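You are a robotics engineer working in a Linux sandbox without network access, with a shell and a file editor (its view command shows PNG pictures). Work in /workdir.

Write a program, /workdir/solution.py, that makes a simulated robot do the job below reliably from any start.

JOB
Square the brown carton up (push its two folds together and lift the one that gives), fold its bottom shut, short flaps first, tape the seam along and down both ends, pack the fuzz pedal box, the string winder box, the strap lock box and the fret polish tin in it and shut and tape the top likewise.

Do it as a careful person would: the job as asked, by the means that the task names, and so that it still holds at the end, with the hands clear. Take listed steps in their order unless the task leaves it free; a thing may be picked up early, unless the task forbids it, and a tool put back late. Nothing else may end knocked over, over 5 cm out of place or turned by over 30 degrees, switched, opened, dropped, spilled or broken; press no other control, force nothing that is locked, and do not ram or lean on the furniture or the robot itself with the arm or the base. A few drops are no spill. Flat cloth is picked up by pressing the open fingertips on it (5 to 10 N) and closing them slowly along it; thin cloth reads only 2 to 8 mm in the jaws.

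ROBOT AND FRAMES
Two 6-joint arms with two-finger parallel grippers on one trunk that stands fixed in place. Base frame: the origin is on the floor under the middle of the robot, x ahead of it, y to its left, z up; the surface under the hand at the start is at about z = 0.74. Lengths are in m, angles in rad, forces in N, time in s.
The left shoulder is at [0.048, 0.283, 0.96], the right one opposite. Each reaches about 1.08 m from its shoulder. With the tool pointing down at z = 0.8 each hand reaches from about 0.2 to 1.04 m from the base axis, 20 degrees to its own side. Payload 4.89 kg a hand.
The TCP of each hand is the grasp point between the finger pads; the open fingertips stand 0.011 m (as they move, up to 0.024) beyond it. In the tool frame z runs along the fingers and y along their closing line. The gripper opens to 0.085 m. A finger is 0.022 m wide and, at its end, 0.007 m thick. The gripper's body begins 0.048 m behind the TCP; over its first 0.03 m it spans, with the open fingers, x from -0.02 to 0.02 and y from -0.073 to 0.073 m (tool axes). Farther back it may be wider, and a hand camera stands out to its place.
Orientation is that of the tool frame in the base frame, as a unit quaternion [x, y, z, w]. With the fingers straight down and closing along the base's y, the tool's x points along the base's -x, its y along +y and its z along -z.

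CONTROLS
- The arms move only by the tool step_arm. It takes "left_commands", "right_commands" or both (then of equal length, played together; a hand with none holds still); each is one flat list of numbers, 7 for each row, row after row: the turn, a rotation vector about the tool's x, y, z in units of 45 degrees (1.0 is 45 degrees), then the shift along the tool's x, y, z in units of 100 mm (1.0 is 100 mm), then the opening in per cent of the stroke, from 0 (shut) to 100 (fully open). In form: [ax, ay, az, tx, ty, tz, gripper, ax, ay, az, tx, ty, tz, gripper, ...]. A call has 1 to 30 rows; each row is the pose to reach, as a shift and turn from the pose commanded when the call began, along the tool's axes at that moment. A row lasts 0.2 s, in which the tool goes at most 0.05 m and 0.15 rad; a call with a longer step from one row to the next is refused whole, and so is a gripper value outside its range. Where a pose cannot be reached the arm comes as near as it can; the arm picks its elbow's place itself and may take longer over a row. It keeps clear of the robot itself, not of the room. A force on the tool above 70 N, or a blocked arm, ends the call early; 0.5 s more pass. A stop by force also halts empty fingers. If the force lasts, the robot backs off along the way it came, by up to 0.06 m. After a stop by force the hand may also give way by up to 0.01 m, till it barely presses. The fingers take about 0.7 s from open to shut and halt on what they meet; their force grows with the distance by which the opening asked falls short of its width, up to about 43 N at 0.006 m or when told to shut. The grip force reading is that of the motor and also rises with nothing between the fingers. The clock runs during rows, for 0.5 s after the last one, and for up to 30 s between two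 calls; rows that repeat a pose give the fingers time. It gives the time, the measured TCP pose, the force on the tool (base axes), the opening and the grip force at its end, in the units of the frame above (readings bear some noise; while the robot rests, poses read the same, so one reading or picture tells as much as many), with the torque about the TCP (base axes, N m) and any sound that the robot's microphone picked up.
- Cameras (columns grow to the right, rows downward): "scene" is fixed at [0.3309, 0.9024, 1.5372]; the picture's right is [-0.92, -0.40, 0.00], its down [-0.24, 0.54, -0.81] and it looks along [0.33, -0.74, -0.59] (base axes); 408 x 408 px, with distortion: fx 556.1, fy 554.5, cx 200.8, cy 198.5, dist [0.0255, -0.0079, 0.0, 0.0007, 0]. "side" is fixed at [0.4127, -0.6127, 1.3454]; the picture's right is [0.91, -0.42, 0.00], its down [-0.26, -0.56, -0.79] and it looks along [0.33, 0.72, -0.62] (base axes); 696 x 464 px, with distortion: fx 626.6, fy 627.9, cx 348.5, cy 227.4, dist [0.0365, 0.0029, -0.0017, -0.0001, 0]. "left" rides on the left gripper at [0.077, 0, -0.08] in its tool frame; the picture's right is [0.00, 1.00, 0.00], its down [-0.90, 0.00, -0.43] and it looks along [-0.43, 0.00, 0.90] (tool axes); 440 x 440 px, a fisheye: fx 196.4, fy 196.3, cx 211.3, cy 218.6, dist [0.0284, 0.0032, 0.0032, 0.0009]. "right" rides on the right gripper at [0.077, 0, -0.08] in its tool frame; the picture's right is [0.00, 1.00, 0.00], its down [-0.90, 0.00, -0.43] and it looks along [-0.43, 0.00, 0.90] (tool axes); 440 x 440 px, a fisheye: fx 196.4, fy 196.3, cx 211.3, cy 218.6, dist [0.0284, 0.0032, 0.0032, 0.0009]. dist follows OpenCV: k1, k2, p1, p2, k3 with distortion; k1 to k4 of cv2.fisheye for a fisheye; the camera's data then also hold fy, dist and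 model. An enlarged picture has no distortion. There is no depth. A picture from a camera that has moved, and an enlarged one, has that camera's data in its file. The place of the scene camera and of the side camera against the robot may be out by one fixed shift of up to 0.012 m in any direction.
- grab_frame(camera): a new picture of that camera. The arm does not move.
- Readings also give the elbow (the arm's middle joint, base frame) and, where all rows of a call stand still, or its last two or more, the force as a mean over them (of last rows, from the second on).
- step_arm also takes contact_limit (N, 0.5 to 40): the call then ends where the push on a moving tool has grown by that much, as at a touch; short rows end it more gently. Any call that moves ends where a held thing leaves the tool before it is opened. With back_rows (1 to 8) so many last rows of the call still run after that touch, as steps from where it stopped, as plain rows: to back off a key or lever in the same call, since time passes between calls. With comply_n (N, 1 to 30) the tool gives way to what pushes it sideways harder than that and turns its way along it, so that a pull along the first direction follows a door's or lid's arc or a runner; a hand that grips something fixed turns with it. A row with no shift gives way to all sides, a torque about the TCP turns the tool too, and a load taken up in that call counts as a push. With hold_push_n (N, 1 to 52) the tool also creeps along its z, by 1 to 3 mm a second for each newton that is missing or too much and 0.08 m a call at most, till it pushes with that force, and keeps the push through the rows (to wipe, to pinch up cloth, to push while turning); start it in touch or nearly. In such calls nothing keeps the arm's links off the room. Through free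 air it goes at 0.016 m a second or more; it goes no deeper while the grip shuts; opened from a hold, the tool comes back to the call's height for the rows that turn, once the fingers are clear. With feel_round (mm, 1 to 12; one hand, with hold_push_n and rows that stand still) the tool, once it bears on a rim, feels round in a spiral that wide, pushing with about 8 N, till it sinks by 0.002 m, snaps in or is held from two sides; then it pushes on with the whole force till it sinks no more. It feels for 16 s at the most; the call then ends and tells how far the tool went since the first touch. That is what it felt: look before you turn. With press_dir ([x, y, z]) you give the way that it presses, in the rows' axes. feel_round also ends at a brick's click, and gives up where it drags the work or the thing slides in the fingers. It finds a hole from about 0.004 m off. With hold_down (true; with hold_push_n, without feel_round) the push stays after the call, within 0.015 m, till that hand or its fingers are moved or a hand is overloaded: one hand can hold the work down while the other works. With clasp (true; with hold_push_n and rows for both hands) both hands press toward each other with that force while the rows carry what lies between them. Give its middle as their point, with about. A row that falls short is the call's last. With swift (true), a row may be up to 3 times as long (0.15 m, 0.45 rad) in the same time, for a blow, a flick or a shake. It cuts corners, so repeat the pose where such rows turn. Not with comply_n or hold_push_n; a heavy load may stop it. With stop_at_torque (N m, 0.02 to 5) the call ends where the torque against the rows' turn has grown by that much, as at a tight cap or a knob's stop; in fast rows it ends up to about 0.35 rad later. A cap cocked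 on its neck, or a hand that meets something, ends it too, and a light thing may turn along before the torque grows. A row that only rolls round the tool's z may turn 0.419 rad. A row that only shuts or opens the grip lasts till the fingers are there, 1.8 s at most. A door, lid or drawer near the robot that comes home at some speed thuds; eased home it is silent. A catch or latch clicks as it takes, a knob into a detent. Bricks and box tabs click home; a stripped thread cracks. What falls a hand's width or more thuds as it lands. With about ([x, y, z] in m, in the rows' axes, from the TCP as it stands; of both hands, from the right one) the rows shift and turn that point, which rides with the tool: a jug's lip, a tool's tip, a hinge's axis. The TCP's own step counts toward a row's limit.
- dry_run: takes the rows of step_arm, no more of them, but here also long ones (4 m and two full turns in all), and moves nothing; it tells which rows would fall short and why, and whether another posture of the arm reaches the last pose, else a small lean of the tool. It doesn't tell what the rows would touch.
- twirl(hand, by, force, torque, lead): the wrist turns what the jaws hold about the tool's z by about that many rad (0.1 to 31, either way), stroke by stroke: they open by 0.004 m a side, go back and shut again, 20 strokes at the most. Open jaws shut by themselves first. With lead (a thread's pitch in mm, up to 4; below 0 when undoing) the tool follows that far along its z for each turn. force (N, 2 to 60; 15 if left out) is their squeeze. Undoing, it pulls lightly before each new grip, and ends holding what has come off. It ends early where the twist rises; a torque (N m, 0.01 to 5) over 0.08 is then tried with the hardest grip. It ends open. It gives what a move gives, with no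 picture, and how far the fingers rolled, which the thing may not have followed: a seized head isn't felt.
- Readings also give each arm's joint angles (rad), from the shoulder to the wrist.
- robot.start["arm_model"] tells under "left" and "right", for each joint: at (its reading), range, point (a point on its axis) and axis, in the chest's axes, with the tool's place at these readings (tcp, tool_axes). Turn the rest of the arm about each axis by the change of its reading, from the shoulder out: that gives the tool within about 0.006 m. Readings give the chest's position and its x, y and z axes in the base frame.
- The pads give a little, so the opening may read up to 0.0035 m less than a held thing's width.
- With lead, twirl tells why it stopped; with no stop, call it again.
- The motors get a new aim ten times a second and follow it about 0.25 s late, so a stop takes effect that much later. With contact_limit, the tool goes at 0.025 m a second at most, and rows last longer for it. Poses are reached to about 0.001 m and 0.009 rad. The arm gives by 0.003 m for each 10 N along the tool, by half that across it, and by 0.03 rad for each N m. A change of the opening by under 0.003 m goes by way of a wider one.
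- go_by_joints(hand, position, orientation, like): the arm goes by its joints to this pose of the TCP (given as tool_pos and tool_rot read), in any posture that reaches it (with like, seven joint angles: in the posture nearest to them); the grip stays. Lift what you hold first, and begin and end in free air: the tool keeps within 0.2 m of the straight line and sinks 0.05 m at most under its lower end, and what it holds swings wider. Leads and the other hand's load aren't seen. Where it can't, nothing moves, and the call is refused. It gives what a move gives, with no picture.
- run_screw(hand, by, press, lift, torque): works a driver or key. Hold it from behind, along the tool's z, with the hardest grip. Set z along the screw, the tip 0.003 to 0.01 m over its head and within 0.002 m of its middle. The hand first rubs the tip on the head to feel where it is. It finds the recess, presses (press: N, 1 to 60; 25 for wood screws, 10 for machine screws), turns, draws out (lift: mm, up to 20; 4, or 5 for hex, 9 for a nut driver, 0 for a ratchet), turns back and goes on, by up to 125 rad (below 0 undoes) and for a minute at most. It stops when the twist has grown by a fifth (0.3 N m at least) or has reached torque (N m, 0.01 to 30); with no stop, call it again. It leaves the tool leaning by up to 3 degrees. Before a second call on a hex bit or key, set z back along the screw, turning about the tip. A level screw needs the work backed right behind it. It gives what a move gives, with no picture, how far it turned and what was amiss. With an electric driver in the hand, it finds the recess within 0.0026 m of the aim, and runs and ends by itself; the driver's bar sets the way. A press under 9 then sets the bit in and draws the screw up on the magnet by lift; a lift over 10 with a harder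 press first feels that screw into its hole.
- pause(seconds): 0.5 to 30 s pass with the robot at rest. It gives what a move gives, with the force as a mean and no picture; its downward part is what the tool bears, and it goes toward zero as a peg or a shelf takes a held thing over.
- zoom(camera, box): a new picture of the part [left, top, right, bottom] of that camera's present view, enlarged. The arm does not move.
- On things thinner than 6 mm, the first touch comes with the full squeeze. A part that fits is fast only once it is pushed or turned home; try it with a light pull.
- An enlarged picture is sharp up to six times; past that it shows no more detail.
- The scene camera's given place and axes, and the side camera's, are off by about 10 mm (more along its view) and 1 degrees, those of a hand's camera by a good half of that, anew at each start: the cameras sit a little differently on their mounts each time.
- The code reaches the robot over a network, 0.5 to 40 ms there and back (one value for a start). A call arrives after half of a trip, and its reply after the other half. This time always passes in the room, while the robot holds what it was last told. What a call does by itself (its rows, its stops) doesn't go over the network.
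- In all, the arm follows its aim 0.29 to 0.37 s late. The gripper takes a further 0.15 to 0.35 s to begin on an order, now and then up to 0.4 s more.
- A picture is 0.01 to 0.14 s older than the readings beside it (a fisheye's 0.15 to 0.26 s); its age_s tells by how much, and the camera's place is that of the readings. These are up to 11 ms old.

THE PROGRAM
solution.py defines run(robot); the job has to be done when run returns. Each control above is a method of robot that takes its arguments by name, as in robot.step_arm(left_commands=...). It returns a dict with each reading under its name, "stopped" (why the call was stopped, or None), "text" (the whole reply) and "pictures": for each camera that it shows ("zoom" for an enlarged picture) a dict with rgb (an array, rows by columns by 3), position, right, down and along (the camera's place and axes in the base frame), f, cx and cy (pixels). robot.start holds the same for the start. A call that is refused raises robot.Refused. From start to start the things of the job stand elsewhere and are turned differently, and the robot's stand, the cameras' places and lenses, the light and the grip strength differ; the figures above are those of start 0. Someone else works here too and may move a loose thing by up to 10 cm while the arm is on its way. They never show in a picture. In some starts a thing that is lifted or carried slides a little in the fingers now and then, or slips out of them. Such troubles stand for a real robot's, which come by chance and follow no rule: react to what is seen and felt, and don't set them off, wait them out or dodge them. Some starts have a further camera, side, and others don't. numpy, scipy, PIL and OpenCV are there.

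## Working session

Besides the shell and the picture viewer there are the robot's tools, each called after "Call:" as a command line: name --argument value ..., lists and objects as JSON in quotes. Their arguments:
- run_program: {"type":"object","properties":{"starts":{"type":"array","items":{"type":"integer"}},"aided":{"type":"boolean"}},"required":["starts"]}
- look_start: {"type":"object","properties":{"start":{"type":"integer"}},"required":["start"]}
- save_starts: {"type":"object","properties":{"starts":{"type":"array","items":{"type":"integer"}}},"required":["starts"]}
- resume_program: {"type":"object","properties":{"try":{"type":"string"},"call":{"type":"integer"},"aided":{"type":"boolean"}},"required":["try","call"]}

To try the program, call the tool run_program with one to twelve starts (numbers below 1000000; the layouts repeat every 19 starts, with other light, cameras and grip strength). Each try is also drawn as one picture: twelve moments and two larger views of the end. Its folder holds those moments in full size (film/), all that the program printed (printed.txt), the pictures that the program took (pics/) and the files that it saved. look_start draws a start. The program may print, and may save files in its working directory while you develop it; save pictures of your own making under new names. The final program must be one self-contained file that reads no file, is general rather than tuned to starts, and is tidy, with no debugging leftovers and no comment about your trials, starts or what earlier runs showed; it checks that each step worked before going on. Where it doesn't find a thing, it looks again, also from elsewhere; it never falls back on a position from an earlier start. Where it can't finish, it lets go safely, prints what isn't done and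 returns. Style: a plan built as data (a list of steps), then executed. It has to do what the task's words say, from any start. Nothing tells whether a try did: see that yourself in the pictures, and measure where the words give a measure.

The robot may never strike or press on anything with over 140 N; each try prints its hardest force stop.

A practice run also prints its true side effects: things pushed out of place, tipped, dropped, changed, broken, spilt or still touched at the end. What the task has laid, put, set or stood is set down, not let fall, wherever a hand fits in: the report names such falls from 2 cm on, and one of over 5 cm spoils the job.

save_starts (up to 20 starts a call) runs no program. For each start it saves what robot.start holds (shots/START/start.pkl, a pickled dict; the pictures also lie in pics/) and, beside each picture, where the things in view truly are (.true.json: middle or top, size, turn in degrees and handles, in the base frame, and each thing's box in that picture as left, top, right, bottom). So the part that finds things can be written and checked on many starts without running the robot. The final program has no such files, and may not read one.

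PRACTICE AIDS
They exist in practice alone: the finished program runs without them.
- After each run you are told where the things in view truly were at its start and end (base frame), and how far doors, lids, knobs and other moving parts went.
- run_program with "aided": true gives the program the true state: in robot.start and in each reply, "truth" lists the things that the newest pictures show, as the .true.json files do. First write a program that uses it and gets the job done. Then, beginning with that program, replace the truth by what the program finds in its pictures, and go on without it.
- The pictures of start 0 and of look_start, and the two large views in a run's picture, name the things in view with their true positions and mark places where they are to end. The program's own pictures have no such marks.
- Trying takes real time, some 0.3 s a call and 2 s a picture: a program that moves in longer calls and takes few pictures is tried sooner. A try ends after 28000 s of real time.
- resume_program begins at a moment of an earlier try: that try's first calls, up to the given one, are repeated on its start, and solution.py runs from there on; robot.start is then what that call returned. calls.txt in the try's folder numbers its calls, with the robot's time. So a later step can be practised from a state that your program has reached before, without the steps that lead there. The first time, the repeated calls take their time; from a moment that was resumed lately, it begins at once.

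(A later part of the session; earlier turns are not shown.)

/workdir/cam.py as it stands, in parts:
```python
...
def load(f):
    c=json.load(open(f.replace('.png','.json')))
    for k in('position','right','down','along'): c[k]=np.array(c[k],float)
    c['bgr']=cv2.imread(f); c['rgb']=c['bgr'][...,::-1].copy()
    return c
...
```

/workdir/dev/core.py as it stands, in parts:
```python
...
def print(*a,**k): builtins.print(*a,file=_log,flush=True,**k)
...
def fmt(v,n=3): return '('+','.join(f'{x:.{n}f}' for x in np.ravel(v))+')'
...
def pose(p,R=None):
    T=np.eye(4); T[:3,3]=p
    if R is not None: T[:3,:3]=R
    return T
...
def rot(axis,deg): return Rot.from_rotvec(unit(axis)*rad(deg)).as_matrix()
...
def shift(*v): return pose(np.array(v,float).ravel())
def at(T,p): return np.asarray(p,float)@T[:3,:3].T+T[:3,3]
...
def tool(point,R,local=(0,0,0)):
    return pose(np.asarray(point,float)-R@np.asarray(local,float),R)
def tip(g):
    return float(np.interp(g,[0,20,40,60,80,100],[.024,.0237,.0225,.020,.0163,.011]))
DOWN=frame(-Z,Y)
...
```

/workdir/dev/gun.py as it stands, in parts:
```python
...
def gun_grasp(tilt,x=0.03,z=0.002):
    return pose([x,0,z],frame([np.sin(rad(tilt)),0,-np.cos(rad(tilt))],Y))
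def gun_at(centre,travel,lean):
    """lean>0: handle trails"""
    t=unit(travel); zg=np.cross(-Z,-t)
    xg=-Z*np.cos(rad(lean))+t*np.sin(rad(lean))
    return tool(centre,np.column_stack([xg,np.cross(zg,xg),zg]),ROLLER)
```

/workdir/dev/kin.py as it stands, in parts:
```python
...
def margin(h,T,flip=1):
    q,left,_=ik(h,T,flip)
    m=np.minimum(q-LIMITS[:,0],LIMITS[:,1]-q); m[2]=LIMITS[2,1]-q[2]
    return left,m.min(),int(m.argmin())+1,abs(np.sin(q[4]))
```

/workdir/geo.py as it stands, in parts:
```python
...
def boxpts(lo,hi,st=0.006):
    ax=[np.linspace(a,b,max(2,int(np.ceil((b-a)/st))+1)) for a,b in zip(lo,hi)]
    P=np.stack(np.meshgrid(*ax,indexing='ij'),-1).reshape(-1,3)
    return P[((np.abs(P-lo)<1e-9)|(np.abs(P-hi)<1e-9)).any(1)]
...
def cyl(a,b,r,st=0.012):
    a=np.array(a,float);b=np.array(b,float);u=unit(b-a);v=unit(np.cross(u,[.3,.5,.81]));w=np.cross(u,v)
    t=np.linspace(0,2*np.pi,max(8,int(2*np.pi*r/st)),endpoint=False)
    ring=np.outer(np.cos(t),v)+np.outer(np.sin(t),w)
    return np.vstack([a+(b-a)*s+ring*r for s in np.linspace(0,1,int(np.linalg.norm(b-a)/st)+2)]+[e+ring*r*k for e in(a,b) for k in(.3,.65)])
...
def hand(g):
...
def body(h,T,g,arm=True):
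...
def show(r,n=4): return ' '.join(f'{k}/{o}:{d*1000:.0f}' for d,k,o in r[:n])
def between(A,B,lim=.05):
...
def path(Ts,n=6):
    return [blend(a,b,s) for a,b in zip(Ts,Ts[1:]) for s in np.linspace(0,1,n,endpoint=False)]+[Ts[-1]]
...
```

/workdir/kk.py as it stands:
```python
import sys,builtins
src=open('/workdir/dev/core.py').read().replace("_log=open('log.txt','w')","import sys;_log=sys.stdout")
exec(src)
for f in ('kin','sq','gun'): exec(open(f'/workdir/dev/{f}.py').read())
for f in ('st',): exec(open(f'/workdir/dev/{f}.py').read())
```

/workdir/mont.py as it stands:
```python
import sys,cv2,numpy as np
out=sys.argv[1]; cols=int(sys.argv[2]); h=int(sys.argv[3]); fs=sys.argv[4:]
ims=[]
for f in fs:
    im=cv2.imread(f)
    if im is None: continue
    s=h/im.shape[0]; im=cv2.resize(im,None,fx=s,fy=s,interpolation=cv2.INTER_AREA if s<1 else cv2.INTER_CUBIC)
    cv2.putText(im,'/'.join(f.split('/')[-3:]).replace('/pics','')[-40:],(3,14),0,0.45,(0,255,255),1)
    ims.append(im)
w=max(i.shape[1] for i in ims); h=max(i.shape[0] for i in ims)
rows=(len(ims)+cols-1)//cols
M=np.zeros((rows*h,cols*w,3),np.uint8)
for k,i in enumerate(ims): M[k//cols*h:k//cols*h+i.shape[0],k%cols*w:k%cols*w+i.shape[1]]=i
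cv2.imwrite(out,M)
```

```bash
cd /workdir; cat > /tmp/l.py <<'EOF'
import sys,json,glob; sys.path.insert(0,'/workdir')
from kk import *
L=json.load(open('layouts.json'))
for s in range(19):
    T={}
    for f in glob.glob(f'/workdir/shots/{s}/pics/*.true.json'):
        for t in json.load(open(f))['things']: T[t['name']]=t
    g=[t for n,t in T.items() if 'gun' in n]; o=np.array(L[s]['off']); C=pose([*L[s]['C'][:2],0],rot(Z,L[s]['C'][2]))
    lf=[t for n,t in T.items() if 'leaflet' in n]
    if g:
        g=g[0]; L[s]['G']=g['handles'][0][:2]+[g['yaw']]
        print(s,g['name'],fmt(np.array(g['handles'][0][:2])-o,3),g['yaw'],g['size'],'fold',fmt(at(C,[0,-.24,0])[:2]-o,2),L[s]['C'][2],[ (fmt(np.array(t['centre'][:2])-o,2),t['yaw']) for t in lf])
    else: print(s,'no gun',[n for n in T if 'carton' not in n])
json.dump(L,open('/workdir/layouts.json','w'))
EOF
python3 /tmp/l.py; python3 mont.py v/a.png 7 270 $(for s in $(seq 0 18); do echo shots/$s/pics/000_right.png; done)
```

```text
0 red tape gun (0.717,-0.398) 5.0 [0.307, 0.125, 0.058] fold (0.76,-0.27) 0.0 []
1 no gun ['fuzz pedal box', 'string winder box', 'strap lock box', 'fret polish tin', 'bridge saddle', 'bass knob', 'bridge thumb nut']
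2 no gun ['fuzz pedal box', 'string winder box', 'strap lock box', 'fret polish tin', 'bass knob', 'bridge saddle', 'bridge thumb nut']
3 no gun ['fuzz pedal box', 'string winder box', 'strap lock box', 'fret polish tin', 'bass knob']
4 no gun ['fuzz pedal box', 'string winder box', 'strap lock box', 'fret polish tin', 'thumb rest', 'bass knob', 'bridge thumb nut', 'control plate', 'bridge saddle']
5 no gun ['fuzz pedal box', 'string winder box', 'strap lock box', 'fret polish tin', 'bass knob', 'bridge saddle', 'bridge thumb nut']
6 no gun ['fuzz pedal box', 'string winder box', 'strap lock box', 'fret polish tin', 'bass knob', 'bridge thumb nut', 'bridge saddle', 'thumb rest']
7 no gun ['fuzz pedal box', 'string winder box', 'strap lock box', 'fret polish tin', 'bridge saddle', 'bass knob']
8 no gun ['fuzz pedal box', 'string winder box', 'strap lock box', 'fret polish tin', 'bridge saddle', 'bass knob', 'bridge thumb nut']
9 no gun ['fuzz pedal box', 'string winder box', 'strap lock box', 'fret polish tin', 'bass knob', 'bridge saddle', 'bridge thumb nut']
10 no gun ['fuzz pedal box', 'string winder box', 'strap lock box', 'fret polish tin', 'bass knob', 'bridge saddle']
11 no gun ['fuzz pedal box', 'string winder box', 'strap lock box', 'fret polish tin', 'bridge saddle', 'bass knob']
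12 no gun ['fuzz pedal box', 'string winder box', 'strap lock box', 'fret polish tin', 'bridge saddle', 'bass knob']
13 no gun ['fuzz pedal box', 'string winder box', 'strap lock box', 'fret polish tin', 'bass knob', 'bridge saddle', 'bridge thumb nut']
14 no gun ['fuzz pedal box', 'string winder box', 'strap lock box', 'fret polish tin', 'bridge saddle', 'bass knob', 'bridge thumb nut']
15 no gun ['fuzz pedal box', 'string winder box', 'strap lock box', 'fret polish tin', 'bass knob', 'bridge saddle', 'bridge thumb nut']
16 no gun ['fuzz pedal box', 'string winder box', 'strap lock box', 'fret polish tin', 'bass knob', 'bridge thumb nut', 'thumb rest']
17 no gun ['fuzz pedal box', 'string winder box', 'strap lock box', 'fret polish tin', 'bridge saddle', 'bass knob', 'bridge thumb nut']
18 no gun ['fuzz pedal box', 'string winder box', 'strap lock box', 'fret polish tin', 'bridge thumb nut', 'bass knob', 'bridge saddle']
```

View /workdir/v/a.png

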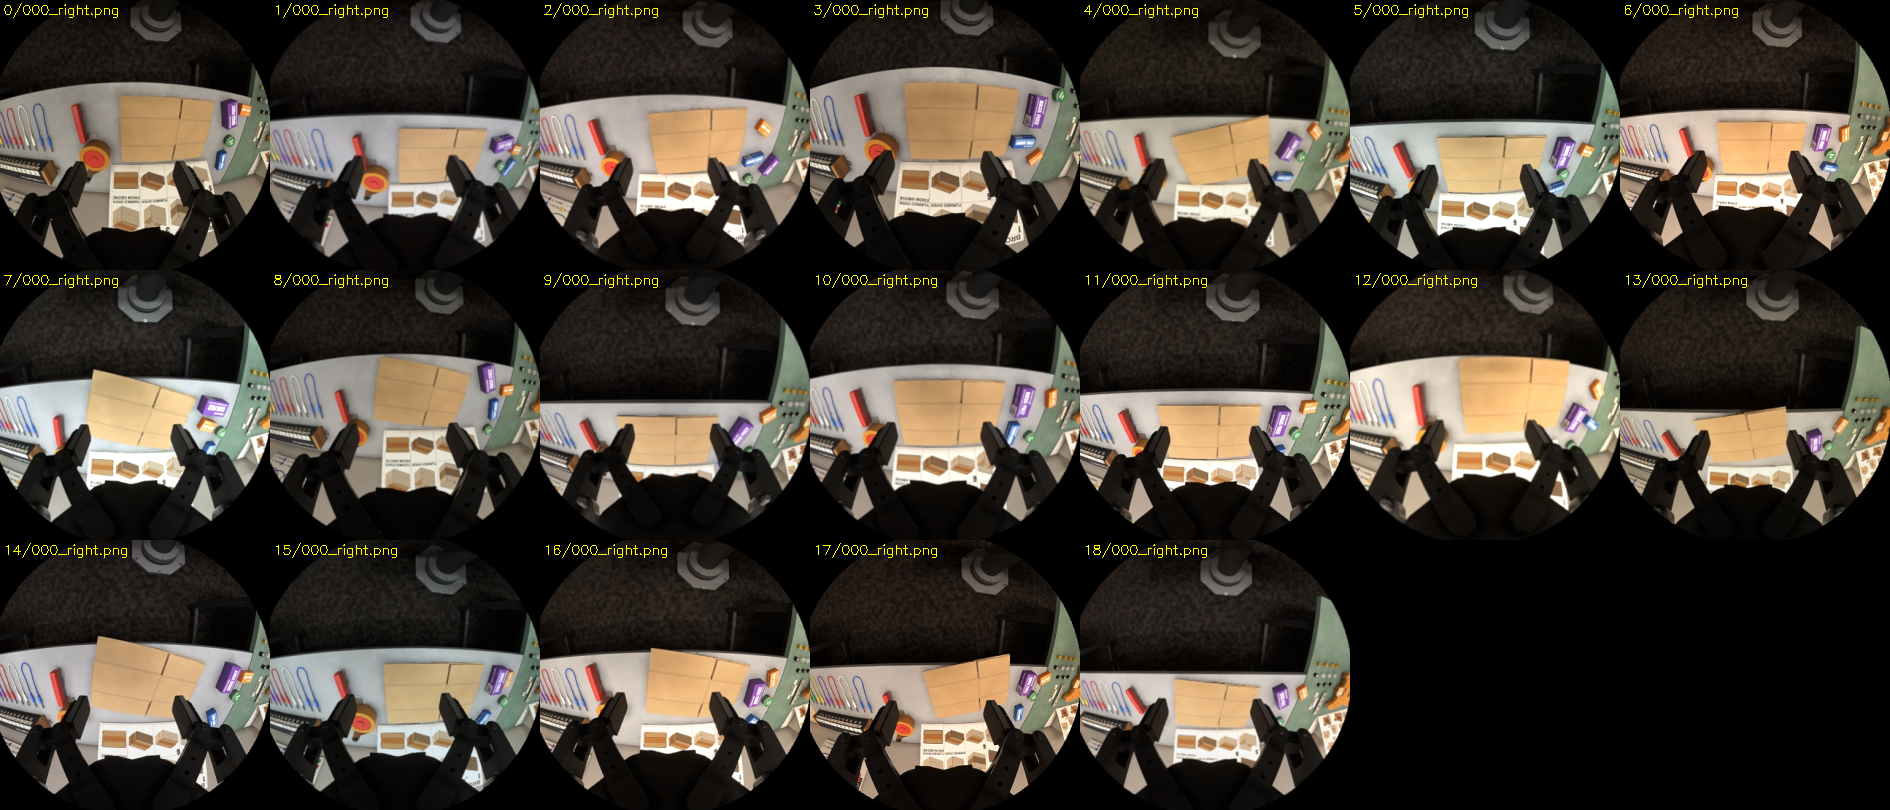

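```bash
cd /workdir; cat >> geo.py <<'EOF'
@lru_cache(None)
def gunpts():
    return dict(handle=boxpts(np.array([-.06,-.011,-.016]),np.array([.075,.011,.016]),.008),roll=cyl([.134,.0245,-.025],[.134,.0245,.029],.055,.008),
      roller=cyl([.235,-.0335,-.027],[.235,-.0335,.027],.012,.006),plate=np.array([[x,y,-.029] for x in np.linspace(.075,.23,14) for y in np.linspace(np.interp(x,[.075,.23],[-.02,-.04]),np.interp(x,[.075,.15,.23],[.04,.045,-.028]),5)]))
def gunbody(G): return {k:at(G,v) for k,v in gunpts().items()}
OFF=[(0,0),(.1,-.05),(0,-.15),(0,-.05),(-.05,-.05),(.05,-.1),(-.05,0),(0,-.1),(-.05,-.15),(0,-.2),(.1,-.1),(.05,-.2),(.05,0)]
def worst(h,f,offs=OFF):
    """f(room shift)->list of poses; the worst reach, joint margin (joint), sin q5"""
    M=np.array([margin(h,T) for o in offs for T in f(shift(*o,0))]); i=M[:,1].argmin()
    return f'{M[:,0].min():+.3f} j{int(M[i,2])}:{M[i,1]:+.2f} s{M[:,3].min():.2f}'
EOF
cat > /tmp/c.py <<'EOF'
import sys; sys.path.insert(0,'/workdir')
from geo import *
for tilt in(30,45,60):
 H=gun_grasp(tilt)
 print('pick',worst('right',lambda R:[R@pose([.717,-.398,z],rot(Z,y))@H for y in(-10,15) for z in(.769,.9)]))
 for yaw in(0,-10,-20,-30,-40):
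  out=[]
  for top in(.174,.108):
    S=pose([.715,-.05,.74],rot(Z,yaw)); K=lambda x,z,l:S@gun_at([x,0,z],-X,l)@H
    out.append('start '+worst('right',lambda R:[R@K(.125,top-.045,-12),R@K(.125,top+.02,-25),R@K(.1,top+.012,-25)]))
    out.append('fin '+worst('right',lambda R:[R@K(-.112,top+z,l) for z,l in((0,-45),(-.058,-52),(-.058,-35))]))
  print(tilt,yaw,' | '.join(out))
EOF
python3 /tmp/c.py
```

```text
pick +0.234 j3:+0.78 s0.93
30 0 start +0.043 j2:+0.98 s0.45 | fin +0.404 j3:+0.16 s0.31 | start +0.059 j2:+0.95 s0.45 | fin +0.421 j3:+0.08 s0.31
30 -10 start +0.081 j3:+1.07 s0.47 | fin +0.409 j3:+0.04 s0.35 | start +0.095 j3:+0.99 s0.47 | fin +0.421 j3:+0.01 s0.35
30 -20 start +0.115 j6:+0.91 s0.51 | fin +0.398 j3:+0.14 s0.57 | start +0.128 j3:+0.90 s0.51 | fin +0.408 j3:+0.14 s0.57
30 -30 start +0.147 j6:+0.72 s0.57 | fin +0.374 j3:+0.28 s0.78 | start +0.160 j6:+0.72 s0.57 | fin +0.383 j3:+0.28 s0.78
30 -40 start +0.178 j6:+0.56 s0.65 | fin +0.331 j3:+0.43 s0.93 | start +0.191 j6:+0.56 s0.65 | fin +0.337 j3:+0.42 s0.93
pick +0.273 j3:+0.68 s0.83
45 0 start +0.033 j2:+1.00 s0.66 | fin +0.405 j3:+0.06 s0.45 | start +0.052 j2:+0.99 s0.66 | fin +0.426 j3:-0.05 s0.45
45 -10 start +0.064 j2:+1.10 s0.69 | fin +0.402 j3:+0.06 s0.64 | start +0.084 j3:+1.01 s0.69 | fin +0.421 j3:+0.01 s0.64
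45 -20 start +0.095 j6:+0.96 s0.73 | fin +0.384 j3:+0.19 s0.82 | start +0.114 j3:+0.94 s0.73 | fin +0.401 j3:+0.16 s0.82
45 -30 start +0.124 j6:+0.79 s0.77 | fin +0.351 j3:+0.34 s0.91 | start +0.143 j6:+0.79 s0.77 | fin +0.367 j3:+0.32 s0.91
45 -40 start +0.151 j6:+0.63 s0.82 | fin +0.296 j6:+0.45 s0.80 | start +0.170 j6:+0.63 s0.82 | fin +0.313 j6:+0.45 s0.80
pick +0.275 j4:+0.60 s0.71
60 0 start +0.017 j2:+0.96 s0.84 | fin +0.393 j3:+0.06 s0.69 | start +0.040 j2:+0.99 s0.84 | fin +0.418 j3:-0.04 s0.69
60 -10 start +0.041 j2:+1.07 s0.87 | fin +0.379 j3:+0.15 s0.89 | start +0.063 j3:+1.06 s0.87 | fin +0.403 j3:+0.08 s0.89
60 -20 start +0.064 j6:+0.94 s0.89 | fin +0.351 j3:+0.29 s0.89 | start +0.087 j6:+0.94 s0.89 | fin +0.373 j3:+0.24 s0.89
60 -30 start +0.087 j6:+0.77 s0.91 | fin +0.309 j3:+0.45 s0.78 | start +0.110 j6:+0.77 s0.91 | fin +0.331 j3:+0.41 s0.78
60 -40 start +0.109 j6:+0.60 s0.94 | fin +0.249 j6:+0.31 s0.68 | start +0.132 j6:+0.60 s0.94 | fin +0.269 j6:+0.31 s0.68
```

```bash
cd /workdir; cat > /tmp/c.py <<'EOF'
import sys; sys.path.insert(0,'/workdir')
from geo import *
H=gun_grasp(45)
def leaning(lean,az,spin=0):
    """tool top leans toward azimuth az, camera on that side when spin=0"""
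    return rot(Z,az-180)@rot(Y,-lean)@DOWN@rot(Z,spin)
offs=[(0,0),(-.05,0),(.1,-.1),(.05,-.2),(-.05,-.15)]
for yaw in(-10,-20):
  for top in(.174,.108):
    S=pose([.715,-.05,.74],rot(Z,yaw)); K=lambda x,z,l:S@gun_at([x,0,z],-X,l)
    P2=[K(0,top+.012,0),K(-.05,top+.012,-5),K(-.09,top+.012,-20),K(-.112,top,-45),K(-.112,top-.058,-52),K(-.112,top-.058,-35)]
    for xs,lean,az in((0,35,90),(0,35,110),(0,45,100),(.03,35,110),(.03,45,110),(0,25,110)):
        L=S@tool([xs,.052,top],leaning(lean,az),[.011,0,tip(0)]); r=[]
        for o in offs:
            R=shift(*o,0); B=body('left',R@L,0)
            for G in P2: r+=between(B,{**body('right',R@G@H,26),**gunbody(R@G)})[:1]
        print(yaw,top,(xs,lean,az),worst('left',lambda R:[R@L]),show(sorted(r),2))
    for xs,lean in((-.06,30),(-.04,25),(-.06,40)):
        L=S@tool([xs,0,top],leaning(lean,180),[.011,0,tip(65)]); r=[]
        for o in offs:
            R=shift(*o,0); B=body('left',R@L,65)
            for G in [K(.125,top+.02,-25),K(.1,top+.012,-25),K(.05,top+.012,-10),K(0,top+.012,0)]: r+=between(B,{**body('right',R@G@H,26),**gunbody(R@G)})[:1]
        print(yaw,top,'straddle',(xs,lean),worst('left',lambda R:[R@L]),show(sorted(r),2))
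EOF
python3 /tmp/c.py
```

```text
-10 0.174 (0, 35, 90) +0.029 j2:+0.85 s0.82 pad/plate:7 pad/plate:7
-10 0.174 (0, 35, 110) +0.069 j2:+0.97 s0.85 pad/plate:6 pad/plate:6
-10 0.174 (0, 45, 100) +0.074 j2:+0.95 s0.71 pad/plate:7 pad/plate:7
-10 0.174 (0.03, 35, 110) +0.041 j2:+0.87 s0.85 pad/plate:13 pad/plate:13
-10 0.174 (0.03, 45, 110) +0.068 j2:+0.91 s0.74 pad/plate:14 pad/plate:14
-10 0.174 (0, 25, 110) +0.036 j2:+0.89 s0.92 pad/plate:4 pad/plate:4
-10 0.174 straddle (-0.06, 30) +0.076 j2:+0.99 s0.96 pad/roller:29 pad/roller:29
-10 0.174 straddle (-0.04, 25) +0.045 j2:+0.91 s0.97 pad/roller:9 pad/roller:9
-10 0.174 straddle (-0.06, 40) +0.103 j2:+1.02 s0.93 pad/roller:31 pad/roller:31
-10 0.108 (0, 35, 90) +0.040 j2:+0.81 s0.82 pad/plate:7 pad/plate:7
-10 0.108 (0, 35, 110) +0.078 j2:+0.91 s0.85 pad/plate:6 pad/plate:6
-10 0.108 (0, 45, 100) +0.082 j2:+0.88 s0.71 pad/plate:7 pad/plate:7
-10 0.108 (0.03, 35, 110) +0.051 j2:+0.82 s0.85 pad/plate:13 pad/plate:13
-10 0.108 (0.03, 45, 110) +0.074 j2:+0.84 s0.74 pad/plate:14 pad/plate:14
-10 0.108 (0, 25, 110) +0.048 j2:+0.85 s0.92 pad/plate:4 pad/plate:4
-10 0.108 straddle (-0.06, 30) +0.086 j2:+0.93 s0.96 pad/roller:29 pad/roller:29
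-10 0.108 straddle (-0.04, 25) +0.055 j2:+0.86 s0.97 pad/roller:9 pad/roller:9
-10 0.108 straddle (-0.06, 40) +0.110 j2:+0.94 s0.93 pad/roller:31 pad/roller:31
-20 0.174 (0, 35, 90) -0.004 j2:+0.60 s0.82 pad/plate:7 pad/plate:7
-20 0.174 (0, 35, 110) +0.042 j2:+0.89 s0.83 pad/plate:6 pad/plate:6
-20 0.174 (0, 45, 100) +0.039 j2:+0.85 s0.71 pad/plate:7 pad/plate:7
-20 0.174 (0.03, 35, 110) +0.013 j2:+0.75 s0.83 pad/plate:13 pad/plate:13
-20 0.174 (0.03, 45, 110) +0.036 j2:+0.82 s0.72 pad/plate:14 pad/plate:14
-20 0.174 (0, 25, 110) +0.015 j2:+0.79 s0.91 pad/plate:4 pad/plate:4
-20 0.174 straddle (-0.06, 30) +0.093 j2:+1.04 s0.98 pad/roller:29 pad/roller:29
-20 0.174 straddle (-0.04, 25) +0.057 j2:+0.95 s0.99 pad/roller:9 pad/roller:9
-20 0.174 straddle (-0.06, 40) +0.123 j3:+0.97 s0.97 pad/roller:31 pad/roller:31
-20 0.108 (0, 35, 90) +0.007 j2:+0.65 s0.82 pad/plate:7 pad/plate:7
-20 0.108 (0, 35, 110) +0.052 j2:+0.84 s0.83 pad/plate:6 pad/plate:6
-20 0.108 (0, 45, 100) +0.048 j2:+0.80 s0.71 pad/plate:7 pad/plate:7
-20 0.108 (0.03, 35, 110) +0.023 j2:+0.72 s0.83 pad/plate:13 pad/plate:13
-20 0.108 (0.03, 45, 110) +0.043 j2:+0.76 s0.72 pad/plate:14 pad/plate:14
-20 0.108 (0, 25, 110) +0.027 j2:+0.78 s0.91 pad/plate:4 pad/plate:4
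-20 0.108 straddle (-0.06, 30) +0.102 j2:+0.97 s0.98 pad/roller:29 pad/roller:29
-20 0.108 straddle (-0.04, 25) +0.068 j2:+0.90 s0.99 pad/roller:9 pad/roller:9
-20 0.108 straddle (-0.06, 40) +0.130 j3:+0.94 s0.97 pad/roller:31 pad/roller:31
```

```bash
mkdir -p /workdir/src && cd /workdir && cat > src/a_base.py <<'EOF'
"""Square up a flat carton, shut and tape its bottom, pack it, shut and tape its top."""
import cv2
import numpy as np
from scipy.spatial.transform import Rotation

X, Y, Z = np.eye(3)
HANDS = ("left", "right")
SIDE = {"left": 1, "right": -1}
BENCH = 0.74


class Trouble(Exception):
    """A step did not come out as it should."""


# ---------------------------------------------------------------- poses (4 x 4, angles in degrees)

def sin(deg):
    return np.sin(np.radians(deg))


def cos(deg):
    return np.cos(np.radians(deg))


def unit(v):
    return np.asarray(v, float) / np.linalg.norm(v)


def wrap(deg, period=360):
    return (deg + period / 2) % period - period / 2


def shift(*v):
    T = np.eye(4)
    T[:3, 3] = np.hstack(v)
    return T


def turn(axis, deg):
    T = np.eye(4)
    T[:3, :3] = cv2.Rodrigues(unit(axis) * np.radians(deg))[0]
    return T


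def axes(x, y):
    T = np.eye(4)
    T[:3, :3] = np.column_stack([x, y, np.cross(x, y)])
    return T


def on_bench(x, y, yaw):
    return shift(x, y, BENCH) @ turn(Z, yaw)


def at(T, p):
    return np.asarray(p, float) @ T[:3, :3].T + T[:3, 3]


def inv(T):
    return np.linalg.inv(T)


def yaw_of(T):
    return np.degrees(np.arctan2(T[1, 0], T[0, 0]))


def rotvec(T):
    return Rotation.from_matrix(T[:3, :3]).as_rotvec()


def blend(A, B, s):
    T = shift(A[:3, 3] * (1 - s) + B[:3, 3] * s)
    T[:3, :3] = A[:3, :3] @ cv2.Rodrigues(rotvec(inv(A) @ B) * s)[0]
    return T


def apart(A, B):
    """Distance (m) and angle (rad) between two poses."""
    D = inv(A) @ B
    return np.linalg.norm(D[:3, 3]), np.linalg.norm(rotvec(D))


def upright(camera, lean=0, toward=None):
    """Fingers down, the camera at that azimuth; then the hand's top leans toward another."""
    toward = camera if toward is None else toward
    return turn([-sin(toward), cos(toward), 0], lean) @ turn(Z, camera) @ axes(X, -Y)


def tip(grip):
    """How far the fingertips stand beyond the TCP at this opening (per cent)."""
    return np.interp(grip, [0, 20, 40, 60, 80, 100], [.024, .0237, .0225, .020, .0163, .011])


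def place(point, attitude, local=(0, 0, 0)):
    """The pose with this attitude whose point `local` lies at `point`."""
    return shift(point) @ attitude @ shift(-np.asarray(local, float))


# ---------------------------------------------------------------- the arms' reach

JOINT_RANGE = np.array([[-2.967, 2.967], [-1.658, 1.955], [-1, 2.862],
                        [-1.152, 4.765], [0.15, 2.967], [-3.054, 3.054]])


def shoulder(hand):
    return np.array([0.06, 0.42 * SIDE[hand], 0.96])


def joints(hand, T):
    """The joint angles for a TCP pose, and the reach (m) that is left."""
    s, along = SIDE[hand], T[:3, 2]
    wrist = T[:3, 3] - 0.242 * along - shoulder(hand)
    heading = np.arctan2(wrist[1], wrist[0]) + s * np.arcsin(min(1, 0.134 / np.hypot(*wrist[:2])))
    ahead = np.array([np.cos(heading), np.sin(heading), 0])
    across = np.cross(Z, ahead)
    link = unit(np.cross(along, across))
    a, b = (wrist - 0.1 * link) @ ahead, (wrist - 0.1 * link)[2]
    elbow = np.arccos(np.clip((a * a + b * b - .425 ** 2 - .392 ** 2) / (2 * .425 * .392), -1, 1))
    lift = np.arctan2(a, b) - np.arctan2(.392 * np.sin(elbow), .425 + .392 * np.cos(elbow))
    pitch = (lift + elbow + np.pi / 2 - np.arctan2(link @ ahead, link[2]) + 1.335) % (2 * np.pi) - 1.335
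    bend = np.arccos(np.clip(-s * along @ across, -1, 1))
    roll = -s * np.arctan2(link @ T[:3, 1], -link @ T[:3, 0])
    return np.array([-s * heading, lift, elbow, pitch, bend, roll]), 0.8168 - np.hypot(a, b)


def slack(hand, T):
    """Reach (m) left at a pose; a joint's room counts 0.1 m to the radian. Below 0: out of reach."""
    q, reach = joints(hand, T)
    return min(reach, 0.1 * np.minimum(q - JOINT_RANGE[:, 0], JOINT_RANGE[:, 1] - q).min())


def swing(hand, A, B):
    """Poses from A to B that roll the wrist the way round that its range allows."""
    pivot = np.cross(A[:3, 2], B[:3, 2]) + [1e-9, 0, 0]
    tilt = np.degrees(np.arctan2(np.linalg.norm(pivot), A[:3, 2] @ B[:3, 2]))
    short = yaw_of(inv(turn(pivot, tilt) @ A) @ B)
    wanted = np.degrees(joints(hand, B)[0][5] - joints(hand, A)[0][5]) * -SIDE[hand]
    roll = min((short, short - 360, short + 360), key=lambda r: abs(r + wanted))
    return [shift(blend(A, B, s)[:3, 3]) @ turn(pivot, tilt * s) @ shift(-A[:3, 3]) @ A @ turn(Z, roll * s)
            for s in np.linspace(0, 1, 7)[1:]]


# ---------------------------------------------------------------- moving

class Arms:
    """Moves both hands through poses in the base frame and keeps their latest readings."""

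    def __init__(self, robot):
        self.robot = robot
        self.reply = robot.start
        self.heard = ""
        self.aim = {h: self.pose(h) for h in HANDS}
        self.grip = {h: min(100.0, self.gap(h) / 0.00085) for h in HANDS}

    def pose(self, hand):
        T = shift(self.reply[hand + "_tool_pos"])
        T[:3, :3] = Rotation.from_quat(self.reply[hand + "_tool_rot"]).as_matrix()
        return T

    def force(self, hand):
        return np.array(self.reply.get(hand + "_mean force", self.reply[hand + "_ft_force"]))

    def gap(self, hand):
        return self.reply[hand + "_finger_gap"]

    def play(self, rows, **options):
        """Send rows of (pose, opening) for each hand. False if they were cut short."""
        for first in range(0, len(next(iter(rows.values()))), 30):
            part = {h: r[first:first + 30] for h, r in rows.items()}
            commands = {}
            for h in part:
                steps = [(inv(self.aim[h]) @ T, grip) for T, grip in part[h]]
                commands[h + "_commands"] = [float(v) for D, grip in steps
                                             for v in (*rotvec(D) / (np.pi / 4), *D[:3, 3] * 10, grip)]
            self.reply = self.robot.step_arm(**commands, **options)
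            self.heard += " ".join(ln for ln in self.reply["text"].split("\n") if ln.startswith("heard"))
            cut = bool(self.reply["stopped"]) or "short" in self.reply["text"]
            for h in part:
                goal, self.grip[h] = part[h][-1]
                self.aim[h] = self.pose(h) if cut else goal
            if cut:
                return False
        return True

    def move(self, left=None, right=None, grips=None, speed=0.1, rate=0.5, rest=0, **options):
        """Go through a pose or a list of poses with either hand or both (m/s, rad/s)."""
        grips = grips or {}
        ways = {}
        for h, way in zip(HANDS, (left, right)):
            if way is not None or h in grips:
                way = [self.aim[h]] if way is None else [way] if isinstance(way, np.ndarray) else list(way)
                ways[h] = [self.aim[h]] + way
        rows = {h: [] for h in ways}
        for k in range(1, max(map(len, ways.values()))):
            legs = {h: (w[min(k - 1, len(w) - 1)], w[min(k, len(w) - 1)]) for h, w in ways.items()}
            need = max(max(d / speed, a / rate) for d, a in (apart(*leg) for leg in legs.values()))
            n = max(1, int(np.ceil(need / 0.2 - 1e-6)))
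            for h in ways:
                rows[h] += [(blend(*legs[h], (i + 1) / n), grips.get(h, self.grip[h])) for i in range(n)]
        return self.play({h: r + r[-1:] * rest for h, r in rows.items()}, **options)

    def must(self, *args, **options):
        if not self.move(*args, **options):
            raise Trouble("a move was cut short: %s" % (self.reply["stopped"] or "out of reach"))

    def travel(self, left=None, right=None, grips=None):
        """Go through free air, and take the poses reached there as the new aims."""
        ways = {}
        for h, goals in zip(HANDS, (left, right)):
            if goals is not None:
                stops = [self.aim[h]] + ([goals] if isinstance(goals, np.ndarray) else list(goals))
                ways[h] = [T for A, B in zip(stops, stops[1:]) for T in swing(h, A, B)]
        self.must(**ways, grips=grips, speed=0.2, rate=0.7, rest=2)
        for h in ways:
            self.aim[h] = self.pose(h)

    def nudge(self, hand, *offset, **options):
        return self.move(**{hand: shift(*offset) @ self.aim[hand]}, **options)

    def touch(self, hand, goal, limit=3):
        """Creep toward a pose. True if something was met on the way."""
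        return not self.move(**{hand: goal}, speed=0.012, contact_limit=limit) and bool(self.reply["stopped"])

    def press(self, hand, way, newtons, give=0.0004, most=0.012):
        """Advance along `way` till the hand pushes with that force. The force that it got."""
        way, gone = unit(way), 0.0
        self.move(**{hand: self.aim[hand]}, rest=2)
        for _ in range(5):
            missing = newtons + self.force(hand) @ way
            if abs(missing) < 0.2 * newtons or gone >= most:
                break
            step = min(missing * give, most - gone)
            gone += step
            self.nudge(hand, way * step, speed=0.02, rest=3)
        return -self.force(hand) @ way

    def fingers(self, hand, grip):
        self.move(grips={hand: grip}, rest=5)

EOF
cat > src/b_model.py <<'EOF'

# ---------------------------------------------------------------- the carton and the tape gun

LENGTH, WIDTH, CARD = 0.200, 0.140, 0.0035      # inside, and the card's thickness
FLAP = 0.071
HINGE = {"near": 0.0465, "far": 0.0465, "left": 0.0505, "right": 0.0505}    # from the walls' middle
ON_FLAPS = HINGE["left"] + FLAP                 # height of the walls' middle, standing on open flaps
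ON_BOTTOM = HINGE["left"] + CARD / 2            # and on the shut bottom
LYING = axes(Y, -Z)                             # the tube on its side, bottom end toward the robot


def wall(name, skew=0.0):
    """A wall's frame (x outward, z along the tube) in the carton's, whose x runs along the seam."""
    s = 1 if name in ("far", "left") else -1
    if name in ("near", "far"):
        middle, heading = s * LENGTH / 2 * X, 90 - 90 * s - skew
    else:
        middle, heading = s * WIDTH / 2 * np.array([sin(skew), cos(skew), 0]), 90 * s
    return shift(middle) @ turn(Z, heading) @ shift(CARD / 2, 0, 0)


def lying(front, opened):
    """The frame of the tube that lies on its front wall, opened by this angle."""
    return front @ shift(0, -WIDTH / 2 * cos(opened), CARD + WIDTH / 2 * sin(opened)) @ LYING


def panels(K, skew=0.0, upper=None, lower=None):
    """Walls and flaps as (name, pose, half sizes); the flaps are folded in by the angles given."""
    out = []
    for name, hinge in HINGE.items():
        F = K @ wall(name, skew)
        half = (WIDTH if name in ("near", "far") else LENGTH) / 2
        out.append((name, F, np.array([CARD / 2, half, hinge])))
        for end, folds, label in ((1, upper, " upper"), (-1, lower, " lower")):
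            leaf = shift(0, 0, end * hinge) @ turn(Y, -end * (folds or {}).get(name, 0))
            out.append((name + label, F @ leaf @ shift(0, 0, end * FLAP / 2),
                        np.array([CARD / 2, half - 0.003, FLAP / 2])))
    return out


ROLLER = np.array([0.235, -0.0335, 0.0])        # in the gun's frame: x along the handle, z up as it lies
ROLLER_RADIUS = 0.012
GUN_GRASP = shift(0.03, 0, 0.002) @ turn(Y, -45) @ axes(-X, Y)


def gun_upright(x, z, lead):
    """The gun with its roller at (x, 0, z), heading for -x, its handle leading by that angle."""
    return place([x, 0, z], turn(Y, -lead) @ axes(-Z, X), ROLLER)

EOF
cat > /tmp/c.py <<'EOF'
import sys; sys.path.insert(0,'/workdir')
import kk
exec(open('src/a_base.py').read()); exec(open('src/b_model.py').read())
np.set_printoptions(precision=3,suppress=True)
print(np.allclose(GUN_GRASP,kk.gun_grasp(45)),np.allclose(gun_upright(.1,.2,20),kk.gun_at([.1,0,.2],-X,-20)),np.allclose(upright(180)[:3,:3],kk.DOWN))
print(upright(90,30)[:3,2])
for n,T,h in panels(lying(on_bench(.763,-.03,0),2),88): print(n,T[:3,3])
for h in HANDS:
  A=shift(.6,.2*SIDE[h],1)@upright(60); B=shift(.6,.2*SIDE[h],1)@upright(-70,20,150)
  print([round(joints(h,T)[0][5],2) for T in [A]+swing(h,A,B)],np.allclose(swing(h,A,B)[-1],B))
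EOF
python3 /tmp/c.py
```

```text
True True True
[-0.    -0.5   -0.866]
near [ 0.763 -0.2    0.744]
near upper [ 0.681 -0.2    0.744]
near lower [ 0.845 -0.2    0.744]
far [0.763 0.    0.748]
far upper [0.681 0.    0.748]
far lower [0.845 0.    0.748]
left [ 0.763 -0.03   0.742]
left upper [ 0.677 -0.03   0.742]
left lower [ 0.849 -0.03   0.742]
right [ 0.763 -0.17   0.75 ]
right upper [ 0.677 -0.17   0.75 ]
right lower [ 0.849 -0.17   0.75 ]
[np.float64(-1.94), np.float64(-2.33), np.float64(-2.71), np.float64(-3.1), np.float64(2.8), np.float64(2.42), np.float64(2.04)] True
[np.float64(2.25), np.float64(2.64), np.float64(3.03), np.float64(-2.86), np.float64(-2.47), np.float64(-2.08), np.float64(-1.69)] True
```

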